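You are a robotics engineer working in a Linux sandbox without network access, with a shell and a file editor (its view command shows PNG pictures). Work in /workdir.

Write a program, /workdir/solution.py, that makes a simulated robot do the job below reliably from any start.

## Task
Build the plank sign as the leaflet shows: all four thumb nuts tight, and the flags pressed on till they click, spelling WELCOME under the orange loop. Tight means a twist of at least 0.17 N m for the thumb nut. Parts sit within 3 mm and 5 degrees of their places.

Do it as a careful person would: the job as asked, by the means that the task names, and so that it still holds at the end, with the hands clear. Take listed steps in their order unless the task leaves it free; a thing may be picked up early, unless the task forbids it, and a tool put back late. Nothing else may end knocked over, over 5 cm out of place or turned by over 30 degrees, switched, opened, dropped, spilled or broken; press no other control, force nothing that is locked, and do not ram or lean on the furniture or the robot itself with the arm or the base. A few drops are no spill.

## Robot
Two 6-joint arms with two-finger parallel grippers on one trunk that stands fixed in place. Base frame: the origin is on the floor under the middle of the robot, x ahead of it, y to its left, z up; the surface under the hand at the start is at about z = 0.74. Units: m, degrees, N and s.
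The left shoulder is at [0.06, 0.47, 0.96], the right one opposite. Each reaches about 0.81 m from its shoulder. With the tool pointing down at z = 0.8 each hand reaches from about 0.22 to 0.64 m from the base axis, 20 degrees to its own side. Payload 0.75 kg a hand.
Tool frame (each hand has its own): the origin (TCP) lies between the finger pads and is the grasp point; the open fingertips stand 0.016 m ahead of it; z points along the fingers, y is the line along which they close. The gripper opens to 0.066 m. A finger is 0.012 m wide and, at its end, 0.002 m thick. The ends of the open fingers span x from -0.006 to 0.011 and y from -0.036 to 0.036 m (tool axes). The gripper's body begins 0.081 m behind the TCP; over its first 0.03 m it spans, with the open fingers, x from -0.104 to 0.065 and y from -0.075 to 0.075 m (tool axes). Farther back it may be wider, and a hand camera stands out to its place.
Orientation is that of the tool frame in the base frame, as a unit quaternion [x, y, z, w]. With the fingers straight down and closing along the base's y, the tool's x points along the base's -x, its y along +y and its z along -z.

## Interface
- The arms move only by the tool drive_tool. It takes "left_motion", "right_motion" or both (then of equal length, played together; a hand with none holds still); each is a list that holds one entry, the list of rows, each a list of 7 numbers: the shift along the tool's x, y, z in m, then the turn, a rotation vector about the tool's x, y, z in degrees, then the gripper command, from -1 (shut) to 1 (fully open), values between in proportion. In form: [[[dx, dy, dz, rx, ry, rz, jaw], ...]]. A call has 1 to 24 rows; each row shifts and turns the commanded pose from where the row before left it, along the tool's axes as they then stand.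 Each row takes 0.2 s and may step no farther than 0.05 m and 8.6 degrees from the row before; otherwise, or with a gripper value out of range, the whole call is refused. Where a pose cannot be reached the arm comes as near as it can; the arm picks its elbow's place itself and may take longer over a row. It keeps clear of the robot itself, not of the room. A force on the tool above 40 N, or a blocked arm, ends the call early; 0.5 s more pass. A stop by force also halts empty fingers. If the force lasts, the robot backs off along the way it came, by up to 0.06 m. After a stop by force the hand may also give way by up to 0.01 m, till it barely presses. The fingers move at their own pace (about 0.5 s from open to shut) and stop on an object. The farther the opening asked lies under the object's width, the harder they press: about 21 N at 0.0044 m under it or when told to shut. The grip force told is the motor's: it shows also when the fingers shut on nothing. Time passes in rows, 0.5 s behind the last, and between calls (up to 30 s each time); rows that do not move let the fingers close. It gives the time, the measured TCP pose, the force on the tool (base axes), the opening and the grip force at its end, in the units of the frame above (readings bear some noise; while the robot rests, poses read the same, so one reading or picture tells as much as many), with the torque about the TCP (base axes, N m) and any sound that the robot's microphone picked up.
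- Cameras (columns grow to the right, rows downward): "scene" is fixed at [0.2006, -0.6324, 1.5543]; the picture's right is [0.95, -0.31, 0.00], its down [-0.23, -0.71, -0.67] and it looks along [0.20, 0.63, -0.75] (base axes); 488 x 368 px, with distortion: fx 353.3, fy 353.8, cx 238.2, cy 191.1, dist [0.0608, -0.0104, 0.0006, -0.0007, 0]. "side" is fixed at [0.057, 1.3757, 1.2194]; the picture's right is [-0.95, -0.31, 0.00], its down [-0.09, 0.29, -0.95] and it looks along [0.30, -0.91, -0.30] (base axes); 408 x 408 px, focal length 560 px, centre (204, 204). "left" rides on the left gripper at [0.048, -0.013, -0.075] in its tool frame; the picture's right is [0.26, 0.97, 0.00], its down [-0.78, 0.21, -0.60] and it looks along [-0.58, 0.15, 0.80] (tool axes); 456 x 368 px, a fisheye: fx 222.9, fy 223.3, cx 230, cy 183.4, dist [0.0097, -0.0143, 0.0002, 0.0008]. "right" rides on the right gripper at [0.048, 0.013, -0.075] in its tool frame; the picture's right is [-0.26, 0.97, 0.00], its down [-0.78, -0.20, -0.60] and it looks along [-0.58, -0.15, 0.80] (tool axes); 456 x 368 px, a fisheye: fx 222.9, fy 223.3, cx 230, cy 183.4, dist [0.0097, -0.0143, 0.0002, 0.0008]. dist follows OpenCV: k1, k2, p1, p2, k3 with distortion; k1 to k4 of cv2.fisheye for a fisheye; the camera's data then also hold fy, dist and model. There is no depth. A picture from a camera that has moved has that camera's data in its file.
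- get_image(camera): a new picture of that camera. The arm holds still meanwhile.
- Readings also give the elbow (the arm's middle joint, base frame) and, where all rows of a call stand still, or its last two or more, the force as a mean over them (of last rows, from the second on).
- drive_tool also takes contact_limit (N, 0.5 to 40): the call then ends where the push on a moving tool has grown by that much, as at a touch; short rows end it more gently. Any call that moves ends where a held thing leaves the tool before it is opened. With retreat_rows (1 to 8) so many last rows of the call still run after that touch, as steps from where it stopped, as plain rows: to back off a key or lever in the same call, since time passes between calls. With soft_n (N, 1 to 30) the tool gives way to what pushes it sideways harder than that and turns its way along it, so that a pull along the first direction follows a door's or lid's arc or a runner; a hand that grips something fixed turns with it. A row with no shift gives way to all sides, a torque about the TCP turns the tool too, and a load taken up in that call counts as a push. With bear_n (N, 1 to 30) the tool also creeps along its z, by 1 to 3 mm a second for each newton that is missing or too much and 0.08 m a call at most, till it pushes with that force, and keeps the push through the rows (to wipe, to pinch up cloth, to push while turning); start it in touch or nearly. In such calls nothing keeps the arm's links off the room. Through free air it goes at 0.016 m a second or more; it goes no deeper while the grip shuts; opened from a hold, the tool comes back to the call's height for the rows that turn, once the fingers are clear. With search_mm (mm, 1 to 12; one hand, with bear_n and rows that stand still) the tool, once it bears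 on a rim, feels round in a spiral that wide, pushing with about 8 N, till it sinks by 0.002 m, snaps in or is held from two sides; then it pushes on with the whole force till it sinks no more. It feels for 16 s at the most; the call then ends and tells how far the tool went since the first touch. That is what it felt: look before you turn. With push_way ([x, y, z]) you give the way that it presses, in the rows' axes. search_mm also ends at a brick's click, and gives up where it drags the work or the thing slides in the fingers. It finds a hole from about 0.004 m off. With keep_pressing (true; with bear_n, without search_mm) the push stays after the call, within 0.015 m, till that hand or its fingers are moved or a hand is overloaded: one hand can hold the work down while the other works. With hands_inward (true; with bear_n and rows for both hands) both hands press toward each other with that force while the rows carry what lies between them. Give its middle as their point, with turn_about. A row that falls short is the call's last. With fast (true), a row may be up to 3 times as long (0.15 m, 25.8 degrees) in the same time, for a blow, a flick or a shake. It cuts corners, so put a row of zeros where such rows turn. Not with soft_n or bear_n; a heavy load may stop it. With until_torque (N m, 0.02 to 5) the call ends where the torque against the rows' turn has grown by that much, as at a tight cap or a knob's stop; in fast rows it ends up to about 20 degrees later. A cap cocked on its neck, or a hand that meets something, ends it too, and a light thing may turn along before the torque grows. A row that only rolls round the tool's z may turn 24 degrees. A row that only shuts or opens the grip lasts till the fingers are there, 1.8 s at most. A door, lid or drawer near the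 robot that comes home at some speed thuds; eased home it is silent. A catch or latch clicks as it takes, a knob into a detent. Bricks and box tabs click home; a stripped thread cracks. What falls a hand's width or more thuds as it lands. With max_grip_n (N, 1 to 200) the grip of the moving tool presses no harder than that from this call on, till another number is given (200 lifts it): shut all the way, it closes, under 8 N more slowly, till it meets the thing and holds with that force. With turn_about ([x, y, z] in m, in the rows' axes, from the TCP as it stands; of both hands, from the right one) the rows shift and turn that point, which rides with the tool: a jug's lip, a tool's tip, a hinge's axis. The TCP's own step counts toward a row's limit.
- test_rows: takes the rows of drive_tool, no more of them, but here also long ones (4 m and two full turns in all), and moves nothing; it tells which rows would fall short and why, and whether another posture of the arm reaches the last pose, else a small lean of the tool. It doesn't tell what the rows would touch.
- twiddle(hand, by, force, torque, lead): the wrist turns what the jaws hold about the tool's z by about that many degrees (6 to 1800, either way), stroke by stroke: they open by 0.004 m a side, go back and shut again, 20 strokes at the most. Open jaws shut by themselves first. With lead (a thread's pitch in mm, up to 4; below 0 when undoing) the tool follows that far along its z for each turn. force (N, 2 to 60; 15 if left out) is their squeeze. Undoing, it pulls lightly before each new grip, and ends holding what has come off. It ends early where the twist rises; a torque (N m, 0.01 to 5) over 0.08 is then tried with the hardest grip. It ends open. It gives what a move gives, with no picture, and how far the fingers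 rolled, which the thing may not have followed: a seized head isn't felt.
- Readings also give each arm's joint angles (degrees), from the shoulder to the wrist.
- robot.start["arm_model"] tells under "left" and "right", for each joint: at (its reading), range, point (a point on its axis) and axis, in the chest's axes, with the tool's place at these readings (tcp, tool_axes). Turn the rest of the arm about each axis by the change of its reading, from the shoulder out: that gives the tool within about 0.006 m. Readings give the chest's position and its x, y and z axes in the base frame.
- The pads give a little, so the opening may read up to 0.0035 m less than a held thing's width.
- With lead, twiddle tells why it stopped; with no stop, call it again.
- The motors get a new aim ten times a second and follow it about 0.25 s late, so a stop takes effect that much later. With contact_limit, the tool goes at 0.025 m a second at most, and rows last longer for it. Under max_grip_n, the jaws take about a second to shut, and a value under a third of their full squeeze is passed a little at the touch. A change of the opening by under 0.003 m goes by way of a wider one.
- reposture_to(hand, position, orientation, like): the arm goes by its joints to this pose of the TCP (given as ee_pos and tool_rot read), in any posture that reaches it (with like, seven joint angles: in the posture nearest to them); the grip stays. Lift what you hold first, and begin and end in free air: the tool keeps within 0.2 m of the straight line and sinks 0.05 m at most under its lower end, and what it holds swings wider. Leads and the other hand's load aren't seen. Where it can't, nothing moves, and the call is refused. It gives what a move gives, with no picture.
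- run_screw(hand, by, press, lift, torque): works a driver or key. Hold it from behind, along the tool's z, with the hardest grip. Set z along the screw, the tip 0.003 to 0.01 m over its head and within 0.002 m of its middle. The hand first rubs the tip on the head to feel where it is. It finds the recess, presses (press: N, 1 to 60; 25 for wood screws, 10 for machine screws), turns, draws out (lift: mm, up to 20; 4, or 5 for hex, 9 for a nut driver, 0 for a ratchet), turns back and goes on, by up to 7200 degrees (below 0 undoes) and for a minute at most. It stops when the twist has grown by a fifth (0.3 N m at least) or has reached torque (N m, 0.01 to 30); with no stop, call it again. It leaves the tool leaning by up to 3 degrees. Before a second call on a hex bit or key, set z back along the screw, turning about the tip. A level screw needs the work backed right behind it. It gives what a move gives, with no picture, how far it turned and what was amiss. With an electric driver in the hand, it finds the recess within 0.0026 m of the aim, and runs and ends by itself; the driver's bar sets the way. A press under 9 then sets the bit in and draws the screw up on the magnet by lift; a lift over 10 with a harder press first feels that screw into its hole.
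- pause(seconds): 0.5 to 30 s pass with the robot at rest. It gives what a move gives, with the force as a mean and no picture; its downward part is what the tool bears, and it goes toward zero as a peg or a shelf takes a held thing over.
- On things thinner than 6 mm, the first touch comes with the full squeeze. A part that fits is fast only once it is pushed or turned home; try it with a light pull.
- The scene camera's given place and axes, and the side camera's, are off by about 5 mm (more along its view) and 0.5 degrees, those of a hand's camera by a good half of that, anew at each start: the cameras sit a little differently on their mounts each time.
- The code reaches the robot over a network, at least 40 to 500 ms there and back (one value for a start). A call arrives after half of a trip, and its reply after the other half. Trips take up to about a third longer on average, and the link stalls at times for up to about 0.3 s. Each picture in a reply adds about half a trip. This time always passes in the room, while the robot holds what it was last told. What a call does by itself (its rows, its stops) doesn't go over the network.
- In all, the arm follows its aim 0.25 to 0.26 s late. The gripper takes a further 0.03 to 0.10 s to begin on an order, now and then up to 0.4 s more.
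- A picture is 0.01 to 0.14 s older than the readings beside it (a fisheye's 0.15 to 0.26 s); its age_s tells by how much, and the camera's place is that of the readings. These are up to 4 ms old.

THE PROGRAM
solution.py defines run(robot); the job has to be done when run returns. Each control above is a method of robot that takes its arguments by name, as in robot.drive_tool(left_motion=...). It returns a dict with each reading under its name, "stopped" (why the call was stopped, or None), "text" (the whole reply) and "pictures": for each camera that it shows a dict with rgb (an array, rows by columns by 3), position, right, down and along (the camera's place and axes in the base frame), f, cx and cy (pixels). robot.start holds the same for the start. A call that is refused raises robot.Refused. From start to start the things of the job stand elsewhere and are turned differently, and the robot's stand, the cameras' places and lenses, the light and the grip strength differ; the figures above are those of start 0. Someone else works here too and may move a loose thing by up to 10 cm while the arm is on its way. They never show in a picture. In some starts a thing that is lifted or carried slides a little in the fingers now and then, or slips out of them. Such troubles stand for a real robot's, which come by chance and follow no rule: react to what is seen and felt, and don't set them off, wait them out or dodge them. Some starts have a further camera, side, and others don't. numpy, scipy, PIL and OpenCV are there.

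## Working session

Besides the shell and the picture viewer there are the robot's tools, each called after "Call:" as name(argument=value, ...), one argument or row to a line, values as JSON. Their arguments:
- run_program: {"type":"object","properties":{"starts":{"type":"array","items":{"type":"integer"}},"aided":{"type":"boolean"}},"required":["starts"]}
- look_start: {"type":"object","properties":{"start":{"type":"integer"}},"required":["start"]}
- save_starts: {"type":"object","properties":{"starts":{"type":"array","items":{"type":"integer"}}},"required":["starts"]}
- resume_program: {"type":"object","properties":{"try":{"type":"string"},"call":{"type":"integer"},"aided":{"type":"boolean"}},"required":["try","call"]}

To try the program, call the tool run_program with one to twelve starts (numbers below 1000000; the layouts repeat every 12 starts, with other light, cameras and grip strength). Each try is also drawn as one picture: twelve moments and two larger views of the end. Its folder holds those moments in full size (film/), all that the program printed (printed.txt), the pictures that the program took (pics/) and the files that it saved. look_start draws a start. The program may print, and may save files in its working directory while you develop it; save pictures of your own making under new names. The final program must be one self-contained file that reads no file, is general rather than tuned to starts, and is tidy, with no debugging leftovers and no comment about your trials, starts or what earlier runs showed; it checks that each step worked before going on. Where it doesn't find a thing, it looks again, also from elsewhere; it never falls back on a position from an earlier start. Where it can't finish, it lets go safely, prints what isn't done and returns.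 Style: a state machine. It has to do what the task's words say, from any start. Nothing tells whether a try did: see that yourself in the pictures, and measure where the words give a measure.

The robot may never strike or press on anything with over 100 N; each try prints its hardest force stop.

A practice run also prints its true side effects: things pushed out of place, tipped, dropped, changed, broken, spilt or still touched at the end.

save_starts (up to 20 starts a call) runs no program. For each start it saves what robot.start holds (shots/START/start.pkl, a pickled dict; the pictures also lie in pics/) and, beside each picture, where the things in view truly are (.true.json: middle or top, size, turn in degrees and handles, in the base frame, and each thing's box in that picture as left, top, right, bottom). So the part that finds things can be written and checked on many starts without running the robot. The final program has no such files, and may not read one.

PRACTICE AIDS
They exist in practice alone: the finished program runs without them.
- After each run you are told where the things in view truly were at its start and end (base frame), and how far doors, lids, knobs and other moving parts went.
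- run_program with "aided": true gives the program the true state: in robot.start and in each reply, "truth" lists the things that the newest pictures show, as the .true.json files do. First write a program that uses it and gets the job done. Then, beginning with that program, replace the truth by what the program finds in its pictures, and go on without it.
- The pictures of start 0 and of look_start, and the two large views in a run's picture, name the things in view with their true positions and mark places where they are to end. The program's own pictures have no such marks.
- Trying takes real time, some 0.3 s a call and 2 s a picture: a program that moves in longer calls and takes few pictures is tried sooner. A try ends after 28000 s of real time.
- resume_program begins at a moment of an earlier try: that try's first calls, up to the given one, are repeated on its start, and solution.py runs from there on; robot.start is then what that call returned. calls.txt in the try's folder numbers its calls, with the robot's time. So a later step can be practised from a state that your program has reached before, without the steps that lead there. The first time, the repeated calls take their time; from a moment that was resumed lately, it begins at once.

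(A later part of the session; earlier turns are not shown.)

```bash
cd /workdir; cat src/shapes.py src/scene.py src/find.py; cat src/x.py; cat build.sh ed.py
```

```text
TABLE = 0.740
END, ROW, PEG_PITCH = 143 * MM, 42 * MM, 36 * MM
HOLE, POST, COLLAR = 3.5 * MM, 3.0 * MM, 5 * MM
STUD_HEIGHT, DOWEL_HEIGHT, PEG_HEIGHT = 22 * MM, 13 * MM, 8 * MM


def box(length, width):
    return np.array([[-1, -1], [1, -1], [1, 1], [-1, 1]]) * [length / 2, width / 2] * MM


def ring(radius, count):
    turn = np.arange(count) * 2 * np.pi / count
    return radius * np.c_[np.cos(turn), np.sin(turn)]


class Shape:
    """A convex prism whose top face is z = 0, with holes in it and posts (x, y, height, tip radius) on it."""

    def __init__(self, outline, height, holes=(), posts=(), hole_radius=HOLE, wall=None):
        self.outline, self.height, self.wall = np.array(outline, float), height, wall or height
        self.holes, self.posts, self.hole_radius = holes, posts, hole_radius
        self.sides = np.roll(self.outline, -1, 0) - self.outline
        self.lengths = np.linalg.norm(self.sides, axis=1)
        self.normals = np.c_[self.sides[:, 1], -self.sides[:, 0]] / self.lengths[:, None]
        self.offsets = (self.normals * self.outline).sum(1)
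        self.radius = np.linalg.norm(self.outline, axis=1).max()

    def distance(self, points):
        return (np.asarray(points)[..., :2] @ self.normals.T - self.offsets).max(-1)

    def hides(self, eye, points, margin):
        normals = np.vstack([np.c_[self.normals, np.zeros(len(self.normals))], UP, -UP])
        room = np.r_[self.offsets + margin, -0.7 * MM, self.height] - normals @ eye
        rate = (points - eye) @ normals.T
        t = room / np.where(np.abs(rate) < 1e-12, 1e-12, rate)
        return np.where(rate < 0, t, 0).max(1) < np.where(rate >= 0, t, 1).min(1).clip(max=1)


STUDS = [(x, y) for x in (-END, END) for y in (-ROW, ROW)]
PLANK_HOLES = [(-END, 0), (END, 0)]
BOARD = Shape(box(310, 120), 14 * MM, posts=[(x, y, STUD_HEIGHT, 2.5 * MM) for x, y in STUDS]
              + [(x, 0, DOWEL_HEIGHT, 2 * MM) for x in (-END, END)])
PLANK = Shape(box(314, 41), 8 * MM, PLANK_HOLES)
ARROW = Shape(np.array([[-157, -20.5], [157, -20.5], [174, 0], [157, 20.5], [-157, 20.5]]) * MM, 8 * MM, PLANK_HOLES,
              [(k * PEG_PITCH, 0, PEG_HEIGHT, 1.5 * MM) for k in range(-3, 4)])
STRAP = Shape(box(120, 20), 5 * MM, [(-ROW, 0), (0, 0), (ROW, 0)])
NUT = Shape(ring(12.75 * MM, 16), 13 * MM, [(0, 0)], hole_radius=3.1 * MM, wall=8 * MM)
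FLAG = Shape(np.array([[-16, 20], [-16, -14], [0, -26], [16, -14], [16, 20]]) * MM, 12 * MM)
TRAY = Shape(box(310, 228), 4 * MM)
LOOP = ring(1.0, 24)[:13] * [51 * MM, 39 * MM] + [0, 60 * MM]
HANGER = Shape(LOOP * 1.03, 9 * MM)

SHAPES = {'purple plank': PLANK, 'black plank': ARROW, 'green plank': PLANK, 'strap': STRAP, 'nut': NUT,
          **dict.fromkeys('WELCOM', FLAG)}
LEAFLET = ([(name, flat(0, y, 8 * MM)) for name, y in (('purple plank', ROW), ('black plank', 0), ('green plank', -ROW))]
           + [('strap', flat(x, 0, 13 * MM, 90)) for x in (-END, END)]
           + [('nut', flat(x, y, 26 * MM)) for x, y in STUDS]
           + [(letter, flat((k - 3) * PEG_PITCH, 0, 20 * MM)) for k, letter in enumerate('WELCOME')])
TRAY_FLOOR, TRAY_RIM, RAILS = TABLE + 4 * MM, TABLE + 12 * MM, TABLE + 16 * MM
RACK_WIDTH, BACK = 0.245, 0.69
TRUNK_FRONT, TRUNK_TOP = 0.14, 0.89
LONG = (PLANK, ARROW, STRAP)
LEAST_SCORE = {PLANK: 0.9, ARROW: 0.95, STRAP: 0.7, NUT: 0.55, FLAG: 1.1}
LEAST_MATCH = 0.6
POSTS = {PLANK: STUD_HEIGHT, ARROW: DOWEL_HEIGHT, STRAP: 14 * MM, NUT: 9 * MM, FLAG: PEG_HEIGHT}
EXACT, UNSURE, LEANING = (10, 10, 0.3, 0.1, 0.1, 8), (10, 10, 4, 5, 5, 8), (10, 10, 10, 1, 2, 5)
HALF_TURN = flat(0, 0, 0, 180)


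class Scene:
    """What is known of the table: the board, the parts on it, the loose parts, the tray and the rack."""

    def __init__(self):
        self.board = self.tray = self.rack = self.front = None
        self.mounted, self.loose = [], []

    @property
    def things(self):
        return [self.board] + self.mounted + self.loose

    def floor(self, places):
        """The height at which a small part rests at these places."""
        height = np.where(self.tray.distance(places) < 0, TRAY_FLOOR, TABLE)
        for thing in [self.board] + [part for part in self.mounted if part.shape in LONG]:
            height = np.where(thing.distance(places) < 1 * MM, np.maximum(height, thing.T[2, 3]), height)
        return height

    def clearance(self, points, part):
        """How far points of a hand that takes this part stay from all else; a gap below them counts for more."""
        above = points[..., 2] + 4 * MM
        room = np.maximum(np.abs(self.tray.distance(points) + 3 * MM) - 3 * MM, above - TRAY_RIM)
        room = np.minimum(room, np.maximum(BACK + 0.5 * (above - TABLE) - points[..., 0], TABLE + 0.05 - above))
        room = np.minimum(room, np.maximum(points[..., 0] - TRUNK_FRONT, points[..., 2] - TRUNK_TOP))
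        low, high = points.reshape(-1, 3).min(0), points.reshape(-1, 3).max(0)
        hanger = Thing('loop', HANGER, flat(0, 0, HANGER.height - BOARD.height), self.board)
        for thing in self.things + [hanger] + [self.rack] * (part.shape not in LONG):
            T = thing.T
            if thing is part or np.linalg.norm((T[:3, 3] - T[:3, 3].clip(low, high))[:2]) > thing.shape.radius + 0.02:
                continue
            local = apply(inv(T), points)
            room = np.minimum(room, np.maximum(thing.shape.distance(local), local[..., 2] + 4 * MM))
            for x, y, height, _ in thing.shape.posts:
                aside = np.hypot(local[..., 0] - x, local[..., 1] - y) - POST
                room = np.minimum(room, np.maximum(aside, local[..., 2] + 4 * MM - height))
        return room

    def find(self, views, names):
        """Looks for the board, the tray and the named parts in pictures of the whole table."""
        high, low = Mosaic(views, RAILS + 6 * MM), Mosaic(views, TABLE + 13 * MM)
        places, self.loose = Mosaic.grid.places, []
        if self.mounted:
            first = self.mounted[0]
            T = high.painted(first.name, first.shape, high.seen)[0][1]
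            turned = np.cos(heading(T) - heading(first.T)) < 0
            T = (T @ HALF_TURN if turned else T) @ inv(first.local)
            self.board.lay(high.slide(T, [part for part in self.mounted if part.shape in LONG]))

        def free(long):
            taken = self.loose + [part for part in self.mounted if long or part.shape not in LONG]
            off_parts = [part.distance(places) > -2 * MM * (part.shape in LONG) for part in taken]
            return np.all([low.seen, places[..., 0] < BACK + 0.03] + off_parts, 0)

        def note(name, found, spread):
            for score, T in found:
                if score > LEAST_SCORE[SHAPES[name]]:
                    self.loose.append(Thing(name, SHAPES[name], T))
                    self.loose[-1].score = score
                    self.loose[-1].expect(T, spread(self.loose[-1]))

        for name in dict.fromkeys(name for name in names if SHAPES[name] in LONG):
            allowed = np.all([high.seen] + [part.distance(places) > 0 for part in self.mounted if part.name == name], 0)
            note(name, high.painted(name, SHAPES[name], allowed, names.count(name) + 1), lambda part: LEANING)
        if not self.mounted:
            self.board = Thing('board', BOARD, level(low.boards(free(True))[0][1], TABLE + BOARD.height))
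        self.board.expect(level(self.board.T, TABLE + BOARD.height), EXACT)
        self.tray = Thing('tray', TRAY, level(low.painted('tray', TRAY, free(True))[0][1], TRAY_RIM))
        self.tray.expect(self.tray.T, (10, 10, 1, 0.1, 0.1, 5))
        relief = Mosaic(views, self.floor(places) + FLAG.height)
        letters = [name for name in names if SHAPES[name] is FLAG]
        for letter, found in zip(letters, relief.flags(letters, free(False)) if letters else []):
            note(letter, [found], self.doubt)
        no_hole = [np.linalg.norm(places - part.T[:2, 3], axis=2) > 0.01 for part in self.mounted if part.shape is STRAP]
        nuts = relief.nuts(np.all([free(False)] + no_hole, 0), names.count('nut') + 2) if 'nut' in names else []
        note('nut', [(score, raised(T, NUT.height - FLAG.height)) for score, T in nuts], self.doubt)

    def doubt(self, part):
        """How well a small part's height is known: well where all of it lies on the table or in the tray."""
        sure = np.ptp(self.floor(part.corners)) < 1 * MM and self.board.distance(part.corners).min() > 0
        return (EXACT if sure else UNSURE)[:5] + (0.01 if part.shape is NUT else 8,)

    def sift(self, names):
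        """Keeps of each kind of part as many as are needed, and only those whose edges were seen."""
        kept = []
        for part in sorted(self.loose, key=lambda part: -part.match - 0.5 * part.score):
            if part.match > LEAST_MATCH and sum(other.name == part.name for other in kept) < names.count(part.name):
                part.lay(part.local)
                kept.append(part)
        self.loose = kept
        self.tray.lay(level(self.tray.T, TRAY_RIM))
        if not self.rack:
            self.rack = self.rack_under([part for part in kept if part.shape in LONG and part.T[2, 3] > RAILS])
            self.front = min(thing.corners[:, 0].min() for thing in kept + [self.tray, self.rack])

    @staticmethod
    def rack_under(parts):
        if not parts:
            raise Trouble('the rack is not to be seen')
        frame = level(max(parts, key=lambda part: part.shape.radius).T, RAILS + 8 * MM)
        corners = apply(inv(frame), np.vstack([part.corners for part in parts]))[:, :2]
        (length, width), middle = np.ptp(corners, axis=0), (corners.min(0) + corners.max(0)) / 2
        shape = Shape(box(length / MM + 10, (width + 2 * max(RACK_WIDTH - width, 0.015)) / MM), 24 * MM)
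        return Thing('rack', shape, frame @ flat(*middle, 0))

    def is_threaded(self, part, seat):
        """Whether a part that was found loose lies on the posts of this seat."""
        off = difference(inv(self.board.T) @ part.T, seat)
        turn, leeway = {NUT: 0, PLANK: 2, STRAP: 2}.get(part.shape, 1), 8 * MM if part.shape is NUT else 4 * MM
        return np.linalg.norm(off[:2]) < leeway and off[2] < POSTS[part.shape] - 1 * MM and abs(wrapped(turn * off[5])) < 6 * DEG

    def mount(self, part, seat, spread):
        part.parent, part.mounted = self.board, True
        part.expect(seat, spread)
        self.loose.remove(part)
        self.mounted.append(part)
from scipy.optimize import linear_sum_assignment

WHOLE_TABLE = (0.19, -0.66), (0.78, 0.76)
OVAL = ring(1.0, 16) * [8.5, 12] + [0, 2.5]
STROKES = {'W': [(-10, 14), (-5, -9), (0, 8), (5, -9), (10, 14)], 'L': [(-7, 14), (-7, -9), (8, -9)],
           'E': [(8, 14), (-7, 14), (-7, 2.5), (6, 2.5), (-7, 2.5), (-7, -9), (8, -9)],
           'C': OVAL[2:15], 'O': np.r_[OVAL, OVAL[:1]], 'M': [(-9, -9), (-9, 14), (0, -3), (9, 14), (9, -9)]}
TINTS = {'purple plank': (0.14, 0.94), 'black plank': (-0.17, 0.33), 'green plank': (-0.47, -0.42),
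         'strap': (0.38, -0.31), 'tray': (-0.2, 0.35), 'board': (0.06, -0.06),
         'W': (0.41, -0.4), 'E': (-0.13, 0.16), 'L': (0.21, 0.99), 'C': (-0.47, -0.52), 'O': (0, -0.64), 'M': (0.42, 0.64)}


def mean_over(weights):
    return weights / weights.sum()


def gap_to_line(points, line):
    line = np.asarray(line, float)
    a, along = line[:-1], np.diff(line, axis=0)
    offset = points[..., None, :2] - a
    share = np.clip((offset * along).sum(-1) / (along ** 2).sum(-1), 0, 1)
    return np.linalg.norm(offset - share[..., None] * along, axis=-1).min(-1)


def table_tint(views):
    grid = Grid((0.27, -0.5), (0.65, 0.6), 5 * MM)
    flats = [grid.flatten(view, TABLE) for view in views]
    return np.median([np.median(tint(image[detail > 0.1]), axis=0) for image, detail in flats], axis=0)


class Mosaic:
    """What several pictures show at a given height over the table: tint against the table's, dark spots and edges."""

    grid = Grid(*WHOLE_TABLE, 1.6 * MM)

    def __init__(self, views, height):
        self.height = np.broadcast_to(height, self.grid.size)
        layers, total = 0, 1e-9
        for view in views:
            image, detail = self.grid.flatten(view, height)
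            image = cv2.GaussianBlur(image, (0, 0), 0.6)
            a, b = (cv2.Sobel(np.sqrt(image + 10), -1, *order, scale=1 / 8) for order in ((0, 1), (1, 0)))
            strength = (a * a + b * b).sum(2) + 0.05
            light = np.log(image.mean(2) + 10)
            dark = cv2.GaussianBlur(light, (0, 0), 3) - light
            share = cv2.erode(detail, np.ones((3, 3))) ** 2
            layers = layers + share[..., None] * np.dstack([
                tint(image) - view.arm.wood, dark, (a * a - b * b).sum(2) / strength, 2 * (a * b).sum(2) / strength])
            total = total + share
        layers = (layers / total[..., None]).astype(np.float32)
        self.tint, self.dark, self.edges = layers[..., :2], layers[..., 2], (layers[..., 3], layers[..., 4])
        self.seen = total > 1e-4

    def like(self, name):
        own = np.array(TINTS[name])
        spread = 0.1 + 0.2 * np.linalg.norm(own)
        return (np.exp(-0.5 * ((self.tint - own) ** 2).sum(2) / spread ** 2) * self.seen).astype(np.float32)

    def scan(self, shape, span, marks, allowed, count):
        """The best places for a shape. marks gives, for points in its frame, pairs of a layer and its weights."""
        cell = self.grid.cell
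        half = int((shape.radius + 10 * MM) / cell)
        around = lift(np.moveaxis(np.indices((2 * half + 1,) * 2) - half, 0, -1) * cell)
        step = min(7 * MM / shape.radius, 8 * DEG)
        blur = np.hypot(1.3 * MM, np.linalg.norm(around, axis=2) * step / 3)
        best, yaws, found = np.full(self.grid.size, -1.0), np.zeros(self.grid.size), []
        for yaw in np.arange(0, span * DEG, step):
            local = around @ rotation(UP * yaw)
            gaps = local[..., :2] @ shape.normals.T - shape.offsets
            rim = mean_over(np.exp(-0.5 * (gaps.max(2) / blur) ** 2) / blur)
            way = 2 * (np.arctan2(*shape.normals.T[::-1])[gaps.argmax(2)] + yaw)
            terms = [*zip(self.edges, (rim * np.cos(way), rim * np.sin(way))), *marks(local, gaps.max(2))]
            score = sum(cv2.filter2D(layer, -1, weights.astype(np.float32), borderType=cv2.BORDER_CONSTANT)
                        for layer, weights in terms)
            better = allowed & (score > best)
            best[better], yaws[better] = score[better], yaw
        for _ in range(count):
            at = np.unravel_index(best.argmax(), best.shape)
            T = flat(*self.grid.places[at], self.height[at], yaws[at] / DEG)
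            found.append((float(best[at]), T))
            best[shape.distance(apply(inv(T), lift(self.grid.places))) < 12 * MM] = -1
        return found

    def painted(self, name, shape, allowed, count=1):
        like = self.like(name)

        def marks(local, gap):
            return [(like, mean_over(gap < -2 * MM) - 0.7 * mean_over((gap > 3 * MM) & (gap < 9 * MM)))]

        return self.scan(shape, 360 if shape is ARROW else 180, marks, allowed, count)

    def boards(self, allowed):
        wood, red = self.like('board'), np.clip(self.tint[..., 0], -0.1, 0.3)

        def marks(local, gap):
            off = gap_to_line(local, LOOP[1:-1])
            return [(wood, 0.5 * mean_over(gap < 0)),
                    (red, 3 * (mean_over(off < 2.5 * MM) - mean_over((off > 5 * MM) & (off < 10 * MM) & (gap > 0))))]

        return self.scan(BOARD, 360, marks, allowed, 1)

    def slide(self, T, parts):
        """The board's pose after the shift along its length with which the colours of its parts agree best."""
        shifts = np.arange(-0.05, 0.05, 1 * MM)[:, None, None] * T[:3, 0]
        score = 0
        for part in parts:
            face = Grid(part.shape.outline.min(0), part.shape.outline.max(0), 2.5 * MM).places.reshape(-1, 2)
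            score += self.grid.lookup(self.like(part.name), apply(T @ part.local, lift(face)) + shifts).mean(1)
        return pose(None, shifts[cv2.GaussianBlur(score, (0, 0), 2).argmax(), 0]) @ T

    def nuts(self, allowed, count):
        def marks(local, gap):
            radius = np.linalg.norm(local, axis=2)
            return [(np.minimum(self.dark, 0.15), 2 * (mean_over(radius < 2.5 * MM) - mean_over(np.abs(gap + 6 * MM) < 2 * MM)))]

        return self.scan(NUT, 1, marks, allowed, count)

    def flags(self, letters, allowed):
        """One place for each of these letters, by outline, colour and strokes."""
        places = self.scan(FLAG, 360, lambda local, gap: [], allowed, len(letters) + 8)
        face = Grid((-13 * MM, -16 * MM), (13 * MM, 18 * MM), 1 * MM).places
        merits = []
        for letter in letters:
            ink = np.exp(-0.5 * (gap_to_line(face / MM, STROKES[letter]) / 1.8) ** 2) * (-1 if letter == 'L' else 1)
            like, row = self.like(letter), []
            for outline, T in places:
                spots = apply(T, lift(face))
                writing = max(np.corrcoef(ink.ravel(), self.grid.lookup(self.dark, spots + nudge).ravel() + 1e-9 * ink.ravel())[0, 1]
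                              for nudge in lift(np.r_[ring(1.5 * MM, 6), [[0, 0]]]))
                row.append(outline + 0.7 * writing + 0.5 * np.percentile(self.grid.lookup(like, spots), 70))
            merits.append(row)
        return [(merits[row][column], places[column][1]) for row, column in zip(*linear_sum_assignment(merits, True))]
import pickle, time, os, traceback, builtins, json
np.set_printoptions(precision=1,suppress=True,linewidth=200)
G=globals()
OUT=None
def print(*a): builtins.print(*a,file=OUT)
def f1(a): return '['+' '.join(f'{x:.1f}' for x in np.ravel(a))+']'
class Spy:
    def __init__(s,r): s.r=r; s.start=r.start; s.Refused=r.Refused; s.truth=r.start.get('truth'); s.n=0; s.log=[]; s.clock=0
    def __getattr__(s,n):
        def f(**k):
            s.n+=1
            o=getattr(s.r,n)(**k)
            if n=='get_image': s.truth=o.get('truth')
            s.clock=o.get('clock',s.clock)
            s.log.append(dict(kind=n,args=k,reply=o))
            t=' ; '.join(x for x in o['text'].split('\n') if not x.startswith(('left_','right_','clock','chest','left joints','right joints','stops so far','stopped in')))
            if n!='get_image' and (t or o['stopped']): print(f'   >{s.n}',t[:150],'|',(o['stopped'] or '')[:100])
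            return o
        return f
class Put(pickle.Pickler):
    def persistent_id(s,o):
        if isinstance(o,Spy): return 'robot'
        if isinstance(o,(Shape,type)):
            for k,v in G.items():
                if v is o: return k
            for i,(sh,_,_) in enumerate(HAND_BODIES):
                if sh is o: return i
class Get(pickle.Unpickler):
    def persistent_load(s,k): return s.robot if k=='robot' else HAND_BODIES[k][0] if isinstance(k,int) else G[k]
def restore(path,robot):
    u=Get(open(path,'rb')); u.robot=robot; b,name,robot.n=u.load(); b.__dict__.setdefault('way',None); b.__dict__.setdefault('choices',0); return b,getattr(b,name)
def draw(v,scale=2,gam=.8):
    im=np.ascontiguousarray(((v.rgb.clip(0,255)[:,:,::-1]/255)**gam*255*(0.55+0.45*v.clear[...,None])).astype(np.uint8)); im=cv2.resize(im,None,fx=scale,fy=scale,interpolation=cv2.INTER_CUBIC)
    for g in getattr(v,'groups',[]):
        u=v.project(apply(inv(v.T)@g.thing.seen_in(v),g.P))
        for p,h in zip((u+.5)*scale-.5,g.hit): cv2.circle(im,(int(p[0]*16),int(p[1]*16)),12,(255,255,0) if h else (0,0,255),-1,cv2.LINE_AA,4)
    return im
NM=dict(W='orange l',E='cream',L='purple l',C='green l',O='yellow',M='pink')
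def true_of(truth,thing):
    best=None
    for t in truth or []:
        n=t['name']; x,y,z=t['centre']; yaw=t['yaw']; top=t['foot_top_z'][1]
        if NM.get(thing.name,thing.name) not in n: continue
        if 'board' in n: T=flat(x,y,.754,yaw)@pose(None,(0,-.0205,0))
        elif 'black' in n: T=flat(x,y,z+.0003,yaw)@pose(None,(-.0085,0,0))
        elif 'plank' in n: T=flat(x,y,z+.004,yaw)
        elif 'strap' in n: T=flat(x,y,z+.0025,yaw+90)
        elif 'nut' in n: T=flat(x,y,z+.0065,yaw)
        else: T=flat(x,y,z+.006,yaw)@pose(None,(0,.003,0))
        d=np.linalg.norm((T-thing.T)[:2,3])
        if d<.06 and (best is None or d<best[0]): best=d,T,t['tilt']
    return best
def versus(b,thing,view=None):
    """estimate minus truth; for parts on or over the board both relative to the board"""
    r=true_of(b.robot.truth,thing)
    if not r: return ''
    T,U=thing.seen_in(view),r[1]; rb=true_of(b.robot.truth,b.scene.board)
    sym={PLANK:2,STRAP:2,NUT:0}.get(thing.shape,1); ang=lambda A,B:wrapped((heading(A)-heading(B))*sym)/sym/DEG if sym else 0
    if thing.parent is not None and rb and b.scene.board.distance(T[:3,3])<0:
        T,U=inv(b.scene.board.T)@T,inv(rb[1])@U
        return f'err{f1(np.r_[(T-U)[:3,3]/MM,ang(T,U)])} trueoff{f1(np.r_[(U-b.seat)[:3,3]/MM,ang(U,b.seat)])} tilt {r[2]}'
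    return f'err{f1(np.r_[(T-U)[:3,3]/MM,ang(T,U)])}'+f' tilt {r[2]}'*(r[2]>3)
_look,_gaps,_adjust,_shut=Builder.look,Builder.gaps,adjust,Builder.shut
LAST=[]
def adjust(views,*a,**k): LAST[:]=views; return _adjust(views,*a,**k)
def look(b,arm,thing,watcher=None,extra=(),steady=False):
    before=thing.T; import io; buf=io.BytesIO(); Put(buf).dump((b,arm,thing,watcher,extra,steady)); k=len(b.robot.log)
    try: return _look(b,arm,thing,watcher,extra,steady)
    finally:
        pickle.dump((buf.getvalue(),[l['reply'] for l in b.robot.log[k:]]),open(f'k{b.robot.n:04d}.pkl','wb'))
        cv2.imwrite(f'o{b.robot.n:04d}.jpg',np.hstack([draw(v) for v in LAST[:2]]))
        s=f'  {b.robot.n} look {thing.name[:6]}{"UP"*thing.upturned} m{thing.match:.2f}/{thing.support:.0f} mv{f1((difference(thing.T,before)/UNITS)[[0,1,2,5]])} {versus(b,thing)} F{f1(arm.force)}'
        for t in list(extra)+[arm.held]*bool(arm.held): s+=f' || {t.name[:6]} m{t.match:.2f}/{t.support:.0f} {versus(b,t,LAST[0])}'
        print(s)
def gaps(b,steady=False):
    g=_gaps(b,steady); print('      gaps',f1(g[0]/MM),f1(g[1]/MM),'hand',f1(difference(b.part.local,inv(b.transfer.grasp.T))/UNITS),f'w{b.arm.width/MM:.1f}'); return g
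def shut(arm,thing,width):
    try: _shut(arm,thing,width)
    finally: print(f'      shut {arm.width/MM:.1f} of {width/MM:.1f} F{f1(arm.force)}')
_roll=Arm.roll_to
def roll_to(a,angle,*x,**k):
    r=_roll(a,angle,*x,**k); print(f'      roll {angle/DEG:.0f} lag {a.wound_up:.2f} tq {a.twist} w{a.width/MM:.1f} p{f1(a.tool[:3,3]/MM)} F{f1(a.force)}'); return r
Builder.look,Builder.gaps,Builder.shut,Arm.roll_to=look,gaps,staticmethod(shut),roll_to
_wig=Arm.wiggle
def wiggle(a,end,*x):
    n=a.robot.n; _wig(a,end,*x); print(f'      wiggle {a.robot.n-n} left {(a.tool-end)[2,3]/MM:.1f} F{f1(a.force)}')
Arm.wiggle=wiggle
def announce(b,name):
    s=f'{b.robot.n} t={b.robot.clock:.0f} {name.upper()}'
    if name=='fetch':
        t=b.transfer; s+=f' {t.part.name} {t.arm.side} tilt {np.degrees(np.arccos(np.clip(-t.grasp.T[2,2],-1,1))):.0f} open {(t.grasp.opening-t.grasp.width)/MM:.0f} cost {t.cost:.1f} from {f1(t.part.T[:3,3]/MM)} to {f1(t.place[:3,3]/MM)} {["mount","relay","relay turn"][t.purpose]}'
    if name=='drag': p=b.way[0]; s+=f' {p.arm.side} tilt {p.tilt} of {len(b.way)} {f1(p.path[0]/UNITS[[0,1,5]])} -> {f1(p.path[-1]/UNITS[[0,1,5]])}'
    print(s)
def run(robot):
    global OUT
    OUT=open('out.txt','w',buffering=1)
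    robot=Spy(robot); conf=json.load(open('/workdir/v/conf.json'))
    if robot.start.get('clock',0)>0: b,state=restore(conf['resume'],robot); state=getattr(b,conf.get('state') or state.__name__)
    else: b=Builder(robot); state=b.survey
    T0=time.time()
    if b.arms[0].__dict__.get('partner') is None: b.arms[0].partner,b.arms[1].partner=b.arms[::-1]
    try:
        exp=conf.get('exp',{}).get(os.getcwd().split('start')[-1])
        if exp: exec(open(exp).read(),{**G,'b':b}); state=None
        while state:
            name=state.__name__; announce(b,name); n=robot.n; t0=time.process_time()
            Put(open(f'c{n:04d}_{name}.pkl','wb')).dump((b,name,n))
            if b.setbacks>conf.get('setbacks',99) or len(b.todo)<=conf.get('left',-1) or time.time()-T0>conf.get('wall',1e9): break
            try: state=b.step(state)
            finally:
                if robot.log: pickle.dump(robot.log,open(f'l{n:04d}_{name}.pkl','wb')); robot.log=[]
            if name=='survey': print('   ',' '.join(f'{t.name[:2]} m{t.match:.2f}' for t in b.scene.things if t),f'cpu {time.process_time()-t0:.0f}')
    except Exception: print(traceback.format_exc())
    builtins.print('setbacks',b.setbacks,'todo',len(b.todo))
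#!/bin/bash
# ./build.sh [harness]: joins the sources into solution.py
cd /workdir; python3 - "$@" <<'PY'
import sys
parts=[open(f'src/{f}.py').read() for f in 'kin shapes cam fit arm calib find scene plan drag job'.split()]
imports=['from collections import namedtuple','','import cv2','import numpy as np','from scipy.optimize import linear_sum_assignment','from scipy.spatial.transform import Rotation as Rot']
body=['\n'.join(l for l in p.split('\n') if not l.startswith(('import ','from '))).strip('\n') for p in parts]
head=open('src/head.txt').read()
text=head+'\n'.join(imports)+'\n\n'+'\n\n\n'.join(body)+'\n'
for f in sys.argv[1:]: text+='\n\n'+open(f'src/{f}.py').read()
open('solution.py','w').write(text)
PY
python3 -m py_compile solution.py
def sub(f,a,b):
    f=f if '.' in f else f'src/{f}.py'
    s=open(f).read(); assert s.count(a)==1,(f,a,s.count(a)); open(f,'w').write(s.replace(a,b))
def between(f,a,b,new):
    f=f if '.' in f else f'src/{f}.py'
    s=open(f).read(); assert s.count(a)==1,(f,a,s.count(a)); i=s.index(a); j=s.index(b,i); open(f,'w').write(s[:i]+new+s[j:])
```

```bash
cd /workdir; cat runs/038_start75/printed.txt | cut -c1-200; sed -n '1222,1246p' runs/038_start75/calls.txt | cut -c1-260; ls runs/038_start75 | head
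```

```text
fetch: the nut is not where it was
done: purple plank
done: black plank
done: green plank
done: strap
done: strap
done: nut
run_down: the fingers missed the nut
fetch: the nut is not where it was
survey: not all parts are to be seen
fetch: the nut is not where it was
fetch: the nut is not where it was
fetch: the nut is not where it was
thread: stopped in row 22 (left hand): the force on the tool passed its limit at 41 N (the readings are from after the stop); the commanded pose is now the measured one
survey: not all parts are to be seen
tighten: stopped in row 3 (left hand): the held thing left the tool; the commanded pose is now the measured one
tighten: stopped in row 3 (left hand): the held thing left the tool; the commanded pose is now the measured one
tighten: stopped in row 3 (left hand): the held thing left the tool; the commanded pose is now the measured one
tighten: stopped in row 3 (left hand): the held thing left the tool; the commanded pose is now the measured one
tighten: stopped in row 3 (left hand): the held thing left the tool; the commanded pose is now the measured one
tighten: stopped in row 3 (left hand): the held thing left the tool; the commanded pose is now the measured one
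tighten: stopped in row 3 (left hand): the held thing left the tool; the commanded pose is now the measured one
tighten: stopped in row 3 (left hand): the held thing left the tool; the commanded pose is now the measured one
tighten: stopped in row 3 (left hand): the held thing left the tool; the commanded pose is now the measured one
tighten: stopped in row 3 (left hand): the held thing left the tool; the commanded pose is now the measured one
tighten: stopped in row 3 (left hand): the held thing left the tool; the commanded pose is now the measured one
not done: nut, nut, nut, W, E, L, C, O, M, E
1222 2790.1 s drive_tool
1223 2791.4 s drive_tool
1224 2792.7 s drive_tool
1225 2793.9 s drive_tool
1226 2795.3 s drive_tool
1227 2796.8 s drive_tool
1228 2798.0 s drive_tool
1229 2798.4 s get_image
1230 2799.9 s drive_tool
1231 2801.2 s drive_tool
1232 2802.8 s drive_tool
1233 2804.0 s drive_tool
1234 2805.5 s drive_tool
1235 2806.9 s drive_tool
1236 2808.3 s drive_tool
1237 2809.8 s drive_tool
1238 2811.2 s drive_tool
1239 2812.6 s drive_tool
1240 2814.0 s drive_tool
1241 2815.5 s drive_tool
1242 2816.9 s drive_tool
1243 2818.6 s drive_tool
1244 2819.9 s drive_tool
1245 2824.9 s drive_tool
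1246 2826.0 s reposture_to
calls.txt
film
film.png
pics
printed.txt
solution.py
```

```bash
cd /workdir; grep -h -A22 'TIGHTEN' runs/037_start5[6-9]/out.txt | grep -v '^--' | cut -c1-150 | head -120
```

```text
657 t=1268 TIGHTEN
  659 look board m0.00/0 mv[0.1 0.3 -1.7 -0.1] err[0.8 -1.2 3.6 0.0] F[-1.6 3.2 1.5] || nut m1.00/19 err[-1.0 -0.3 0.8 0.0] trueoff[0.9 -0.0 -0.5 0.0]
      roll -163 lag -0.05 tq -0.02 w37.1 p[275.4 163.4 794.2] F[3.0 -3.4 -0.1]
      shut 22.4 of 25.5 F[1.6 -2.8 8.9]
      roll -159 lag 0.30 tq 0.25 w22.4 p[274.6 164.7 791.5] F[-4.5 5.2 3.1]
      roll -155 lag 0.30 tq 0.3 w22.4 p[274.6 164.7 791.5] F[-5.5 5.3 3.6]
      roll -151 lag 0.35 tq 0.32 w22.4 p[274.7 164.8 791.4] F[-2.8 2.3 0.2]
      roll -147 lag 0.48 tq 0.42 w22.4 p[274.8 164.7 791.4] F[-5.4 5.6 -0.5]
673 t=1288 VERIFY
  677 look board m1.00/8 mv[-0.3 0.4 -1.4 0.0] err[0.5 -0.8 2.2 0.1] F[4.4 -4.5 -3.6] || nut m0.88/22 err[-0.9 -0.7 0.5 0.0] trueoff[0.9 -0.0 -0.5 0.0
done: nut
677 t=1296 CHOOSE
677 t=1296 FETCH nut right tilt 8 open 16 cost 5.0 from [506.7 -256.2 757.3] to [360.1 16.2 776.5] relay
  680 look nut m1.00/21 mv[1.6 1.0 -1.6 0.0] err[0.3 0.8 -0.8 0.0] F[-5.5 -2.0 3.5]
  683 look nut m1.00/19 mv[0.4 -0.1 1.6 -0.0] err[0.7 0.7 0.8 0.0] F[2.2 1.5 -7.0]
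  685 look nut m1.00/19 mv[-0.4 -0.2 -1.4 0.0] err[0.3 0.4 -0.6 0.0] F[13.8 5.7 -5.4]
      shut 23.9 of 25.5 F[0.0 0.4 3.4]
688 t=1319 RELAY
694 t=1330 CHOOSE
694 t=1330 FETCH nut left tilt 0 open 16 cost 0.2 from [360.1 16.2 776.5] to [358.6 165.6 781.3] mount
  697 look nut m1.00/21 mv[1.2 -1.4 -2.2 -0.0] err[0.2 -0.2 -0.3 0.0] F[-8.9 13.0 0.9]
  701 look nut m1.00/19 mv[-1.1 0.7 2.4 -0.0] err[-0.9 0.4 2.2 0.0] F[-1.0 1.9 3.0]
      shut 23.9 of 25.5 F[-1.6 3.5 -0.6]
856 t=1604 TIGHTEN
  858 look board m0.38/63 mv[0.3 -0.3 0.6 0.3] err[-1.1 -1.3 2.7 -0.0] F[-1.4 0.8 0.8] || nut m0.86/19 err[-1.3 -0.2 0.2 0.0] trueoff[1.4 -0.0 -0.5 0.
      roll -163 lag -0.01 tq 0.06 w37.2 p[360.1 168.5 788.6] F[-0.1 0.3 -2.2]
      shut 23.6 of 25.5 F[-8.0 9.0 0.0]
      roll -159 lag 0.07 tq 0.11 w23.2 p[360.0 169.0 790.2] F[-4.8 4.6 1.0]
      roll -155 lag 0.06 tq 0.04 w22.6 p[360.0 168.5 790.0] F[0.8 0.3 1.7]
      roll -151 lag 0.13 tq 0.07 w22.2 p[360.3 167.8 790.2] F[-1.2 0.4 1.4]
      roll -147 lag 0.28 tq 0.16 w22.1 p[360.4 167.6 790.2] F[-4.9 4.6 0.5]
      roll -143 lag 0.27 tq 0.22 w22.2 p[360.4 167.3 790.2] F[-2.1 1.0 -0.4]
      roll -139 lag 0.33 tq 0.26 w22.2 p[360.2 167.1 790.3] F[-3.6 3.6 1.0]
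      roll -135 lag 0.34 tq 0.31 w22.2 p[360.2 166.8 790.4] F[-5.2 4.0 1.2]
      roll -131 lag 0.36 tq 0.3 w22.3 p[360.0 166.4 790.0] F[-7.7 5.4 0.4]
      roll -127 lag 0.30 tq 0.32 w22.4 p[360.0 165.5 790.3] F[-4.6 4.7 0.1]
      roll -123 lag 0.37 tq 0.29 w22.1 p[359.6 164.7 790.2] F[-7.0 6.1 -0.7]
      roll -119 lag 0.42 tq 0.41 w22.1 p[359.6 164.6 790.2] F[-6.0 6.0 0.0]
878 t=1631 VERIFY
  882 look board m0.00/0 mv[0.5 0.8 -0.7 -0.2] err[-0.6 -0.5 2.0 -0.2] F[-7.2 5.3 1.4] || nut m0.82/21 err[-0.3 -0.1 0.5 0.0] trueoff[0.4 0.0 -0.5 0.0
done: nut
882 t=1639 CHOOSE
882 t=1639 FETCH nut right tilt 0 open 16 cost 0.3 from [323.6 -232.4 757.2] to [280.1 -120.4 782.3] mount
  885 look nut m1.00/23 mv[1.0 -0.3 -2.1 0.0] err[0.6 -0.7 -1.5 0.0] F[1.4 0.1 3.8]
  887 look nut m1.00/20 mv[0.1 0.1 0.6 0.0] err[0.7 -0.6 -0.9 0.0] F[0.7 2.2 4.3]
      shut 22.3 of 25.5 F[-2.7 -2.0 4.0]
1065 t=1944 TIGHTEN
  1067 look board m0.00/0 mv[0.3 0.2 0.6 -0.2] err[0.9 -0.5 -1.2 0.0] F[-4.6 -6.4 0.6] || nut m1.00/19 err[1.0 -1.0 1.0 0.0] trueoff[-1.0 0.5 -0.5 0.0
      roll -163 lag -0.10 tq 0.03 w37.2 p[280.4 -126.8 788.6] F[-2.7 -3.2 -1.5]
      shut 23.5 of 25.5 F[-4.8 -8.3 5.0]
      roll -159 lag 0.19 tq 0.19 w23.3 p[280.7 -124.8 787.3] F[-5.8 -7.7 -1.1]
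      roll -155 lag 0.11 tq 0.08 w23.0 p[280.3 -125.1 787.3] F[-1.2 -1.5 2.9]
      roll -151 lag 0.09 tq 0.06 w22.6 p[279.9 -125.4 787.4] F[-5.7 -7.4 -1.0]
      roll -147 lag 0.16 tq 0.11 w22.2 p[280.2 -125.2 787.4] F[-4.6 -7.3 -1.4]
      roll -143 lag 0.25 tq 0.22 w22.1 p[280.1 -125.0 787.5] F[-5.1 -8.3 -0.7]
      roll -139 lag 0.31 tq 0.22 w22.1 p[280.1 -125.1 787.7] F[-5.2 -8.2 0.3]
      roll -135 lag 0.26 tq 0.3 w22.1 p[280.3 -125.1 787.7] F[-4.4 -7.4 -0.6]
      roll -131 lag 0.34 tq 0.29 w22.2 p[280.3 -125.0 787.7] F[-5.5 -8.6 0.0]
      roll -127 lag 0.36 tq 0.28 w22.2 p[280.8 -124.9 787.5] F[-3.7 -7.7 0.1]
1085 t=1968 VERIFY
  1091 look board m1.00/8 mv[-0.9 -0.4 -0.5 -0.2] err[0.1 -0.9 -1.7 -0.2] F[-4.7 -6.0 1.5] || nut m1.00/23 err[1.1 0.5 0.5 0.0] trueoff[-1.0 -0.5 -0.5
done: nut
1091 t=1985 CHOOSE
1091 t=1985 FETCH nut right tilt 0 open 16 cost 0.2 from [542.3 -392.7 757.1] to [363.5 -123.9 778.4] mount
  1093 look nut m0.97/23 mv[2.2 -0.9 -1.9 -0.0] err[0.5 -0.6 -1.3 0.0] F[2.0 -0.8 3.8]
  1099 look nut m1.00/20 mv[0.3 -0.4 0.3 0.0] err[0.7 -1.0 -1.0 0.0] F[-0.6 0.6 1.5]
      shut 23.8 of 25.5 F[-3.7 -0.1 4.7]
1101 t=1998 PRESENT
   >1102  | stopped in row 12 (right hand): the held thing left the tool; the commanded pose is now the measured
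1354 t=2454 TIGHTEN
  1356 look board m0.00/0 mv[1.7 0.6 0.9 -0.0] err[1.3 -0.1 -0.5 -0.4] F[2.0 1.5 0.1] || nut m1.00/18 err[1.0 0.6 0.1 0.0] trueoff[-1.0 -0.5 -0.5 0.0]
      roll -163 lag 0.02 tq 0.03 w37.1 p[360.6 -130.7 788.6] F[-2.4 -1.5 -2.1]
      shut 22.6 of 25.5 F[-3.9 -6.6 4.4]
      roll -159 lag 0.23 tq 0.21 w22.6 p[363.3 -129.7 789.0] F[5.4 4.4 3.5]
      roll -155 lag 0.27 tq 0.24 w22.6 p[363.2 -129.7 789.0] F[6.2 3.8 1.0]
      roll -151 lag 0.31 tq 0.32 w22.6 p[363.0 -129.7 789.0] F[5.0 4.3 2.3]
      roll -147 lag 0.38 tq 0.32 w22.6 p[363.0 -129.7 789.0] F[5.9 3.6 1.6]
      roll -143 lag 0.44 tq 0.38 w22.8 p[363.2 -129.4 789.1] F[-2.2 -4.0 -0.3]
1369 t=2472 VERIFY
  1374 look board m0.00/0 mv[-0.5 -1.6 -2.5 0.1] err[0.8 -1.7 -3.0 -0.3] F[-3.6 -3.8 3.2] || nut m1.00/24 err[0.5 0.2 0.5 0.0] trueoff[-1.0 0.5 -0.5 0
done: nut
1374 t=2488 CHOOSE
1374 t=2488 FETCH W right tilt 8 open 16 cost 5.6 from [358.9 -508.5 752.0] to [364.4 14.5 771.1] relay
  1376 look W m1.00/55 mv[0.3 -2.5 -2.7 0.2] err[0.3 -1.7 -2.7 -0.4] F[2.4 -0.8 5.1]
  1378 look W m0.96/55 mv[0.4 -0.1 0.7 -0.8] err[0.7 -1.8 -2.1 -1.2] F[1.2 0.2 4.0]
      shut 44.8 of 46.0 F[-4.7 -0.3 1.9]
1381 t=2500 RELAY
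1388 t=2514 CHOOSE
1388 t=2514 FETCH W left tilt 0 open 16 cost 0.3 from [364.4 14.5 771.1] to [322.8 124.9 770.4] mount
  1392 look W m1.00/55 mv[3.3 4.7 3.7 1.8] err[-0.2 0.1 0.8 0.5] F[-10.1 14.1 0.8]
  1394 look W m0.98/55 mv[-0.3 -0.1 0.0 -0.2] err[-0.5 -0.0 0.9 0.3] F[1.5 -1.5 4.1]
      shut 44.8 of 46.0 F[3.3 -4.7 -0.5]
464 t=1114 TIGHTEN
  466 look board m0.78/47 mv[0.7 -0.2 0.1 -0.1] err[2.8 -1.0 -0.5 0.2] F[0.6 -0.5 0.6] || nut m1.00/19 err[-0.9 1.1 1.5 0.0] trueoff[1.0 -1.5 -0.5 0.0
      roll -163 lag -0.10 tq -0.1 w37.4 p[311.8 229.7 788.2] F[1.7 -2.4 0.3]
      shut 22.3 of 25.5 F[-7.6 7.0 2.1]
      roll -159 lag 0.27 tq 0.22 w22.3 p[311.5 230.0 788.0] F[1.9 -2.5 -0.1]
      roll -155 lag 0.25 tq 0.23 w22.3 p[311.8 229.8 787.9] F[3.4 -3.3 3.3]
      roll -151 lag 0.35 tq 0.23 w22.3 p[311.9 229.7 787.8] F[4.3 -3.6 3.5]
      roll -147 lag 0.27 tq 0.27 w22.3 p[312.1 229.4 787.8] F[1.8 -2.0 4.1]
      roll -143 lag 0.36 tq 0.27 w22.6 p[312.3 229.1 787.7] F[4.0 -3.4 4.7]
      roll -139 lag 0.27 tq 0.25 w22.9 p[312.6 228.1 787.7] F[2.5 -2.3 5.3]
      roll -135 lag 0.29 tq 0.18 w22.9 p[312.4 227.5 787.8] F[1.0 -1.5 3.4]
      roll -131 lag 0.09 tq 0.09 w22.6 p[312.0 226.4 787.8] F[1.4 -0.8 3.8]
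      roll -127 lag 0.41 tq 0.3 w22.6 p[311.9 226.2 787.8] F[1.9 -1.2 1.9]
482 t=1144 VERIFY
  486 look board m0.91/8 mv[-1.2 0.5 -0.3 -0.1] err[1.6 -0.5 -0.8 0.1] F[-7.1 6.2 0.8] || nut m1.00/22 err[-0.8 0.3 0.5 0.0] trueoff[1.0 -0.5 -0.5 0.0
done: nut
486 t=1153 CHOOSE
486 t=1153 FETCH nut right tilt 0 open 16 cost 4.8 from [406.2 -293.6 757.1] to [312.5 -14.7 774.0] relay
  489 look nut m1.00/21 mv[0.4 0.5 -2.8 -0.0] err[1.6 0.9 -2.1 0.0] F[0.4 -0.2 3.9]
  491 look nut m1.00/19 mv[0.2 0.5 0.6 0.0] err[1.8 1.3 -1.5 0.0] F[0.8 0.1 3.2]
      shut 23.8 of 25.5 F[1.2 0.9 -0.1]
494 t=1176 RELAY
499 t=1188 CHOOSE
642 t=1490 TIGHTEN
  644 look board m1.00/2 mv[-0.2 -0.0 -0.3 0.3] err[3.0 -0.4 0.1 0.7] F[-1.9 0.6 -0.1] || nut m0.86/19 err[0.5 1.6 -0.0 0.0] trueoff[-0.0 -1.5 -0.5 0.
      roll -163 lag 0.00 tq 0.01 w37.4 p[397.5 235.0 790.0] F[0.8 -0.3 -1.2]
      shut 23.8 of 25.5 F[1.3 -0.8 3.4]
      roll -159 lag -0.00 tq -0.06 w23.2 p[396.5 235.1 789.3] F[-0.6 0.8 0.2]
```

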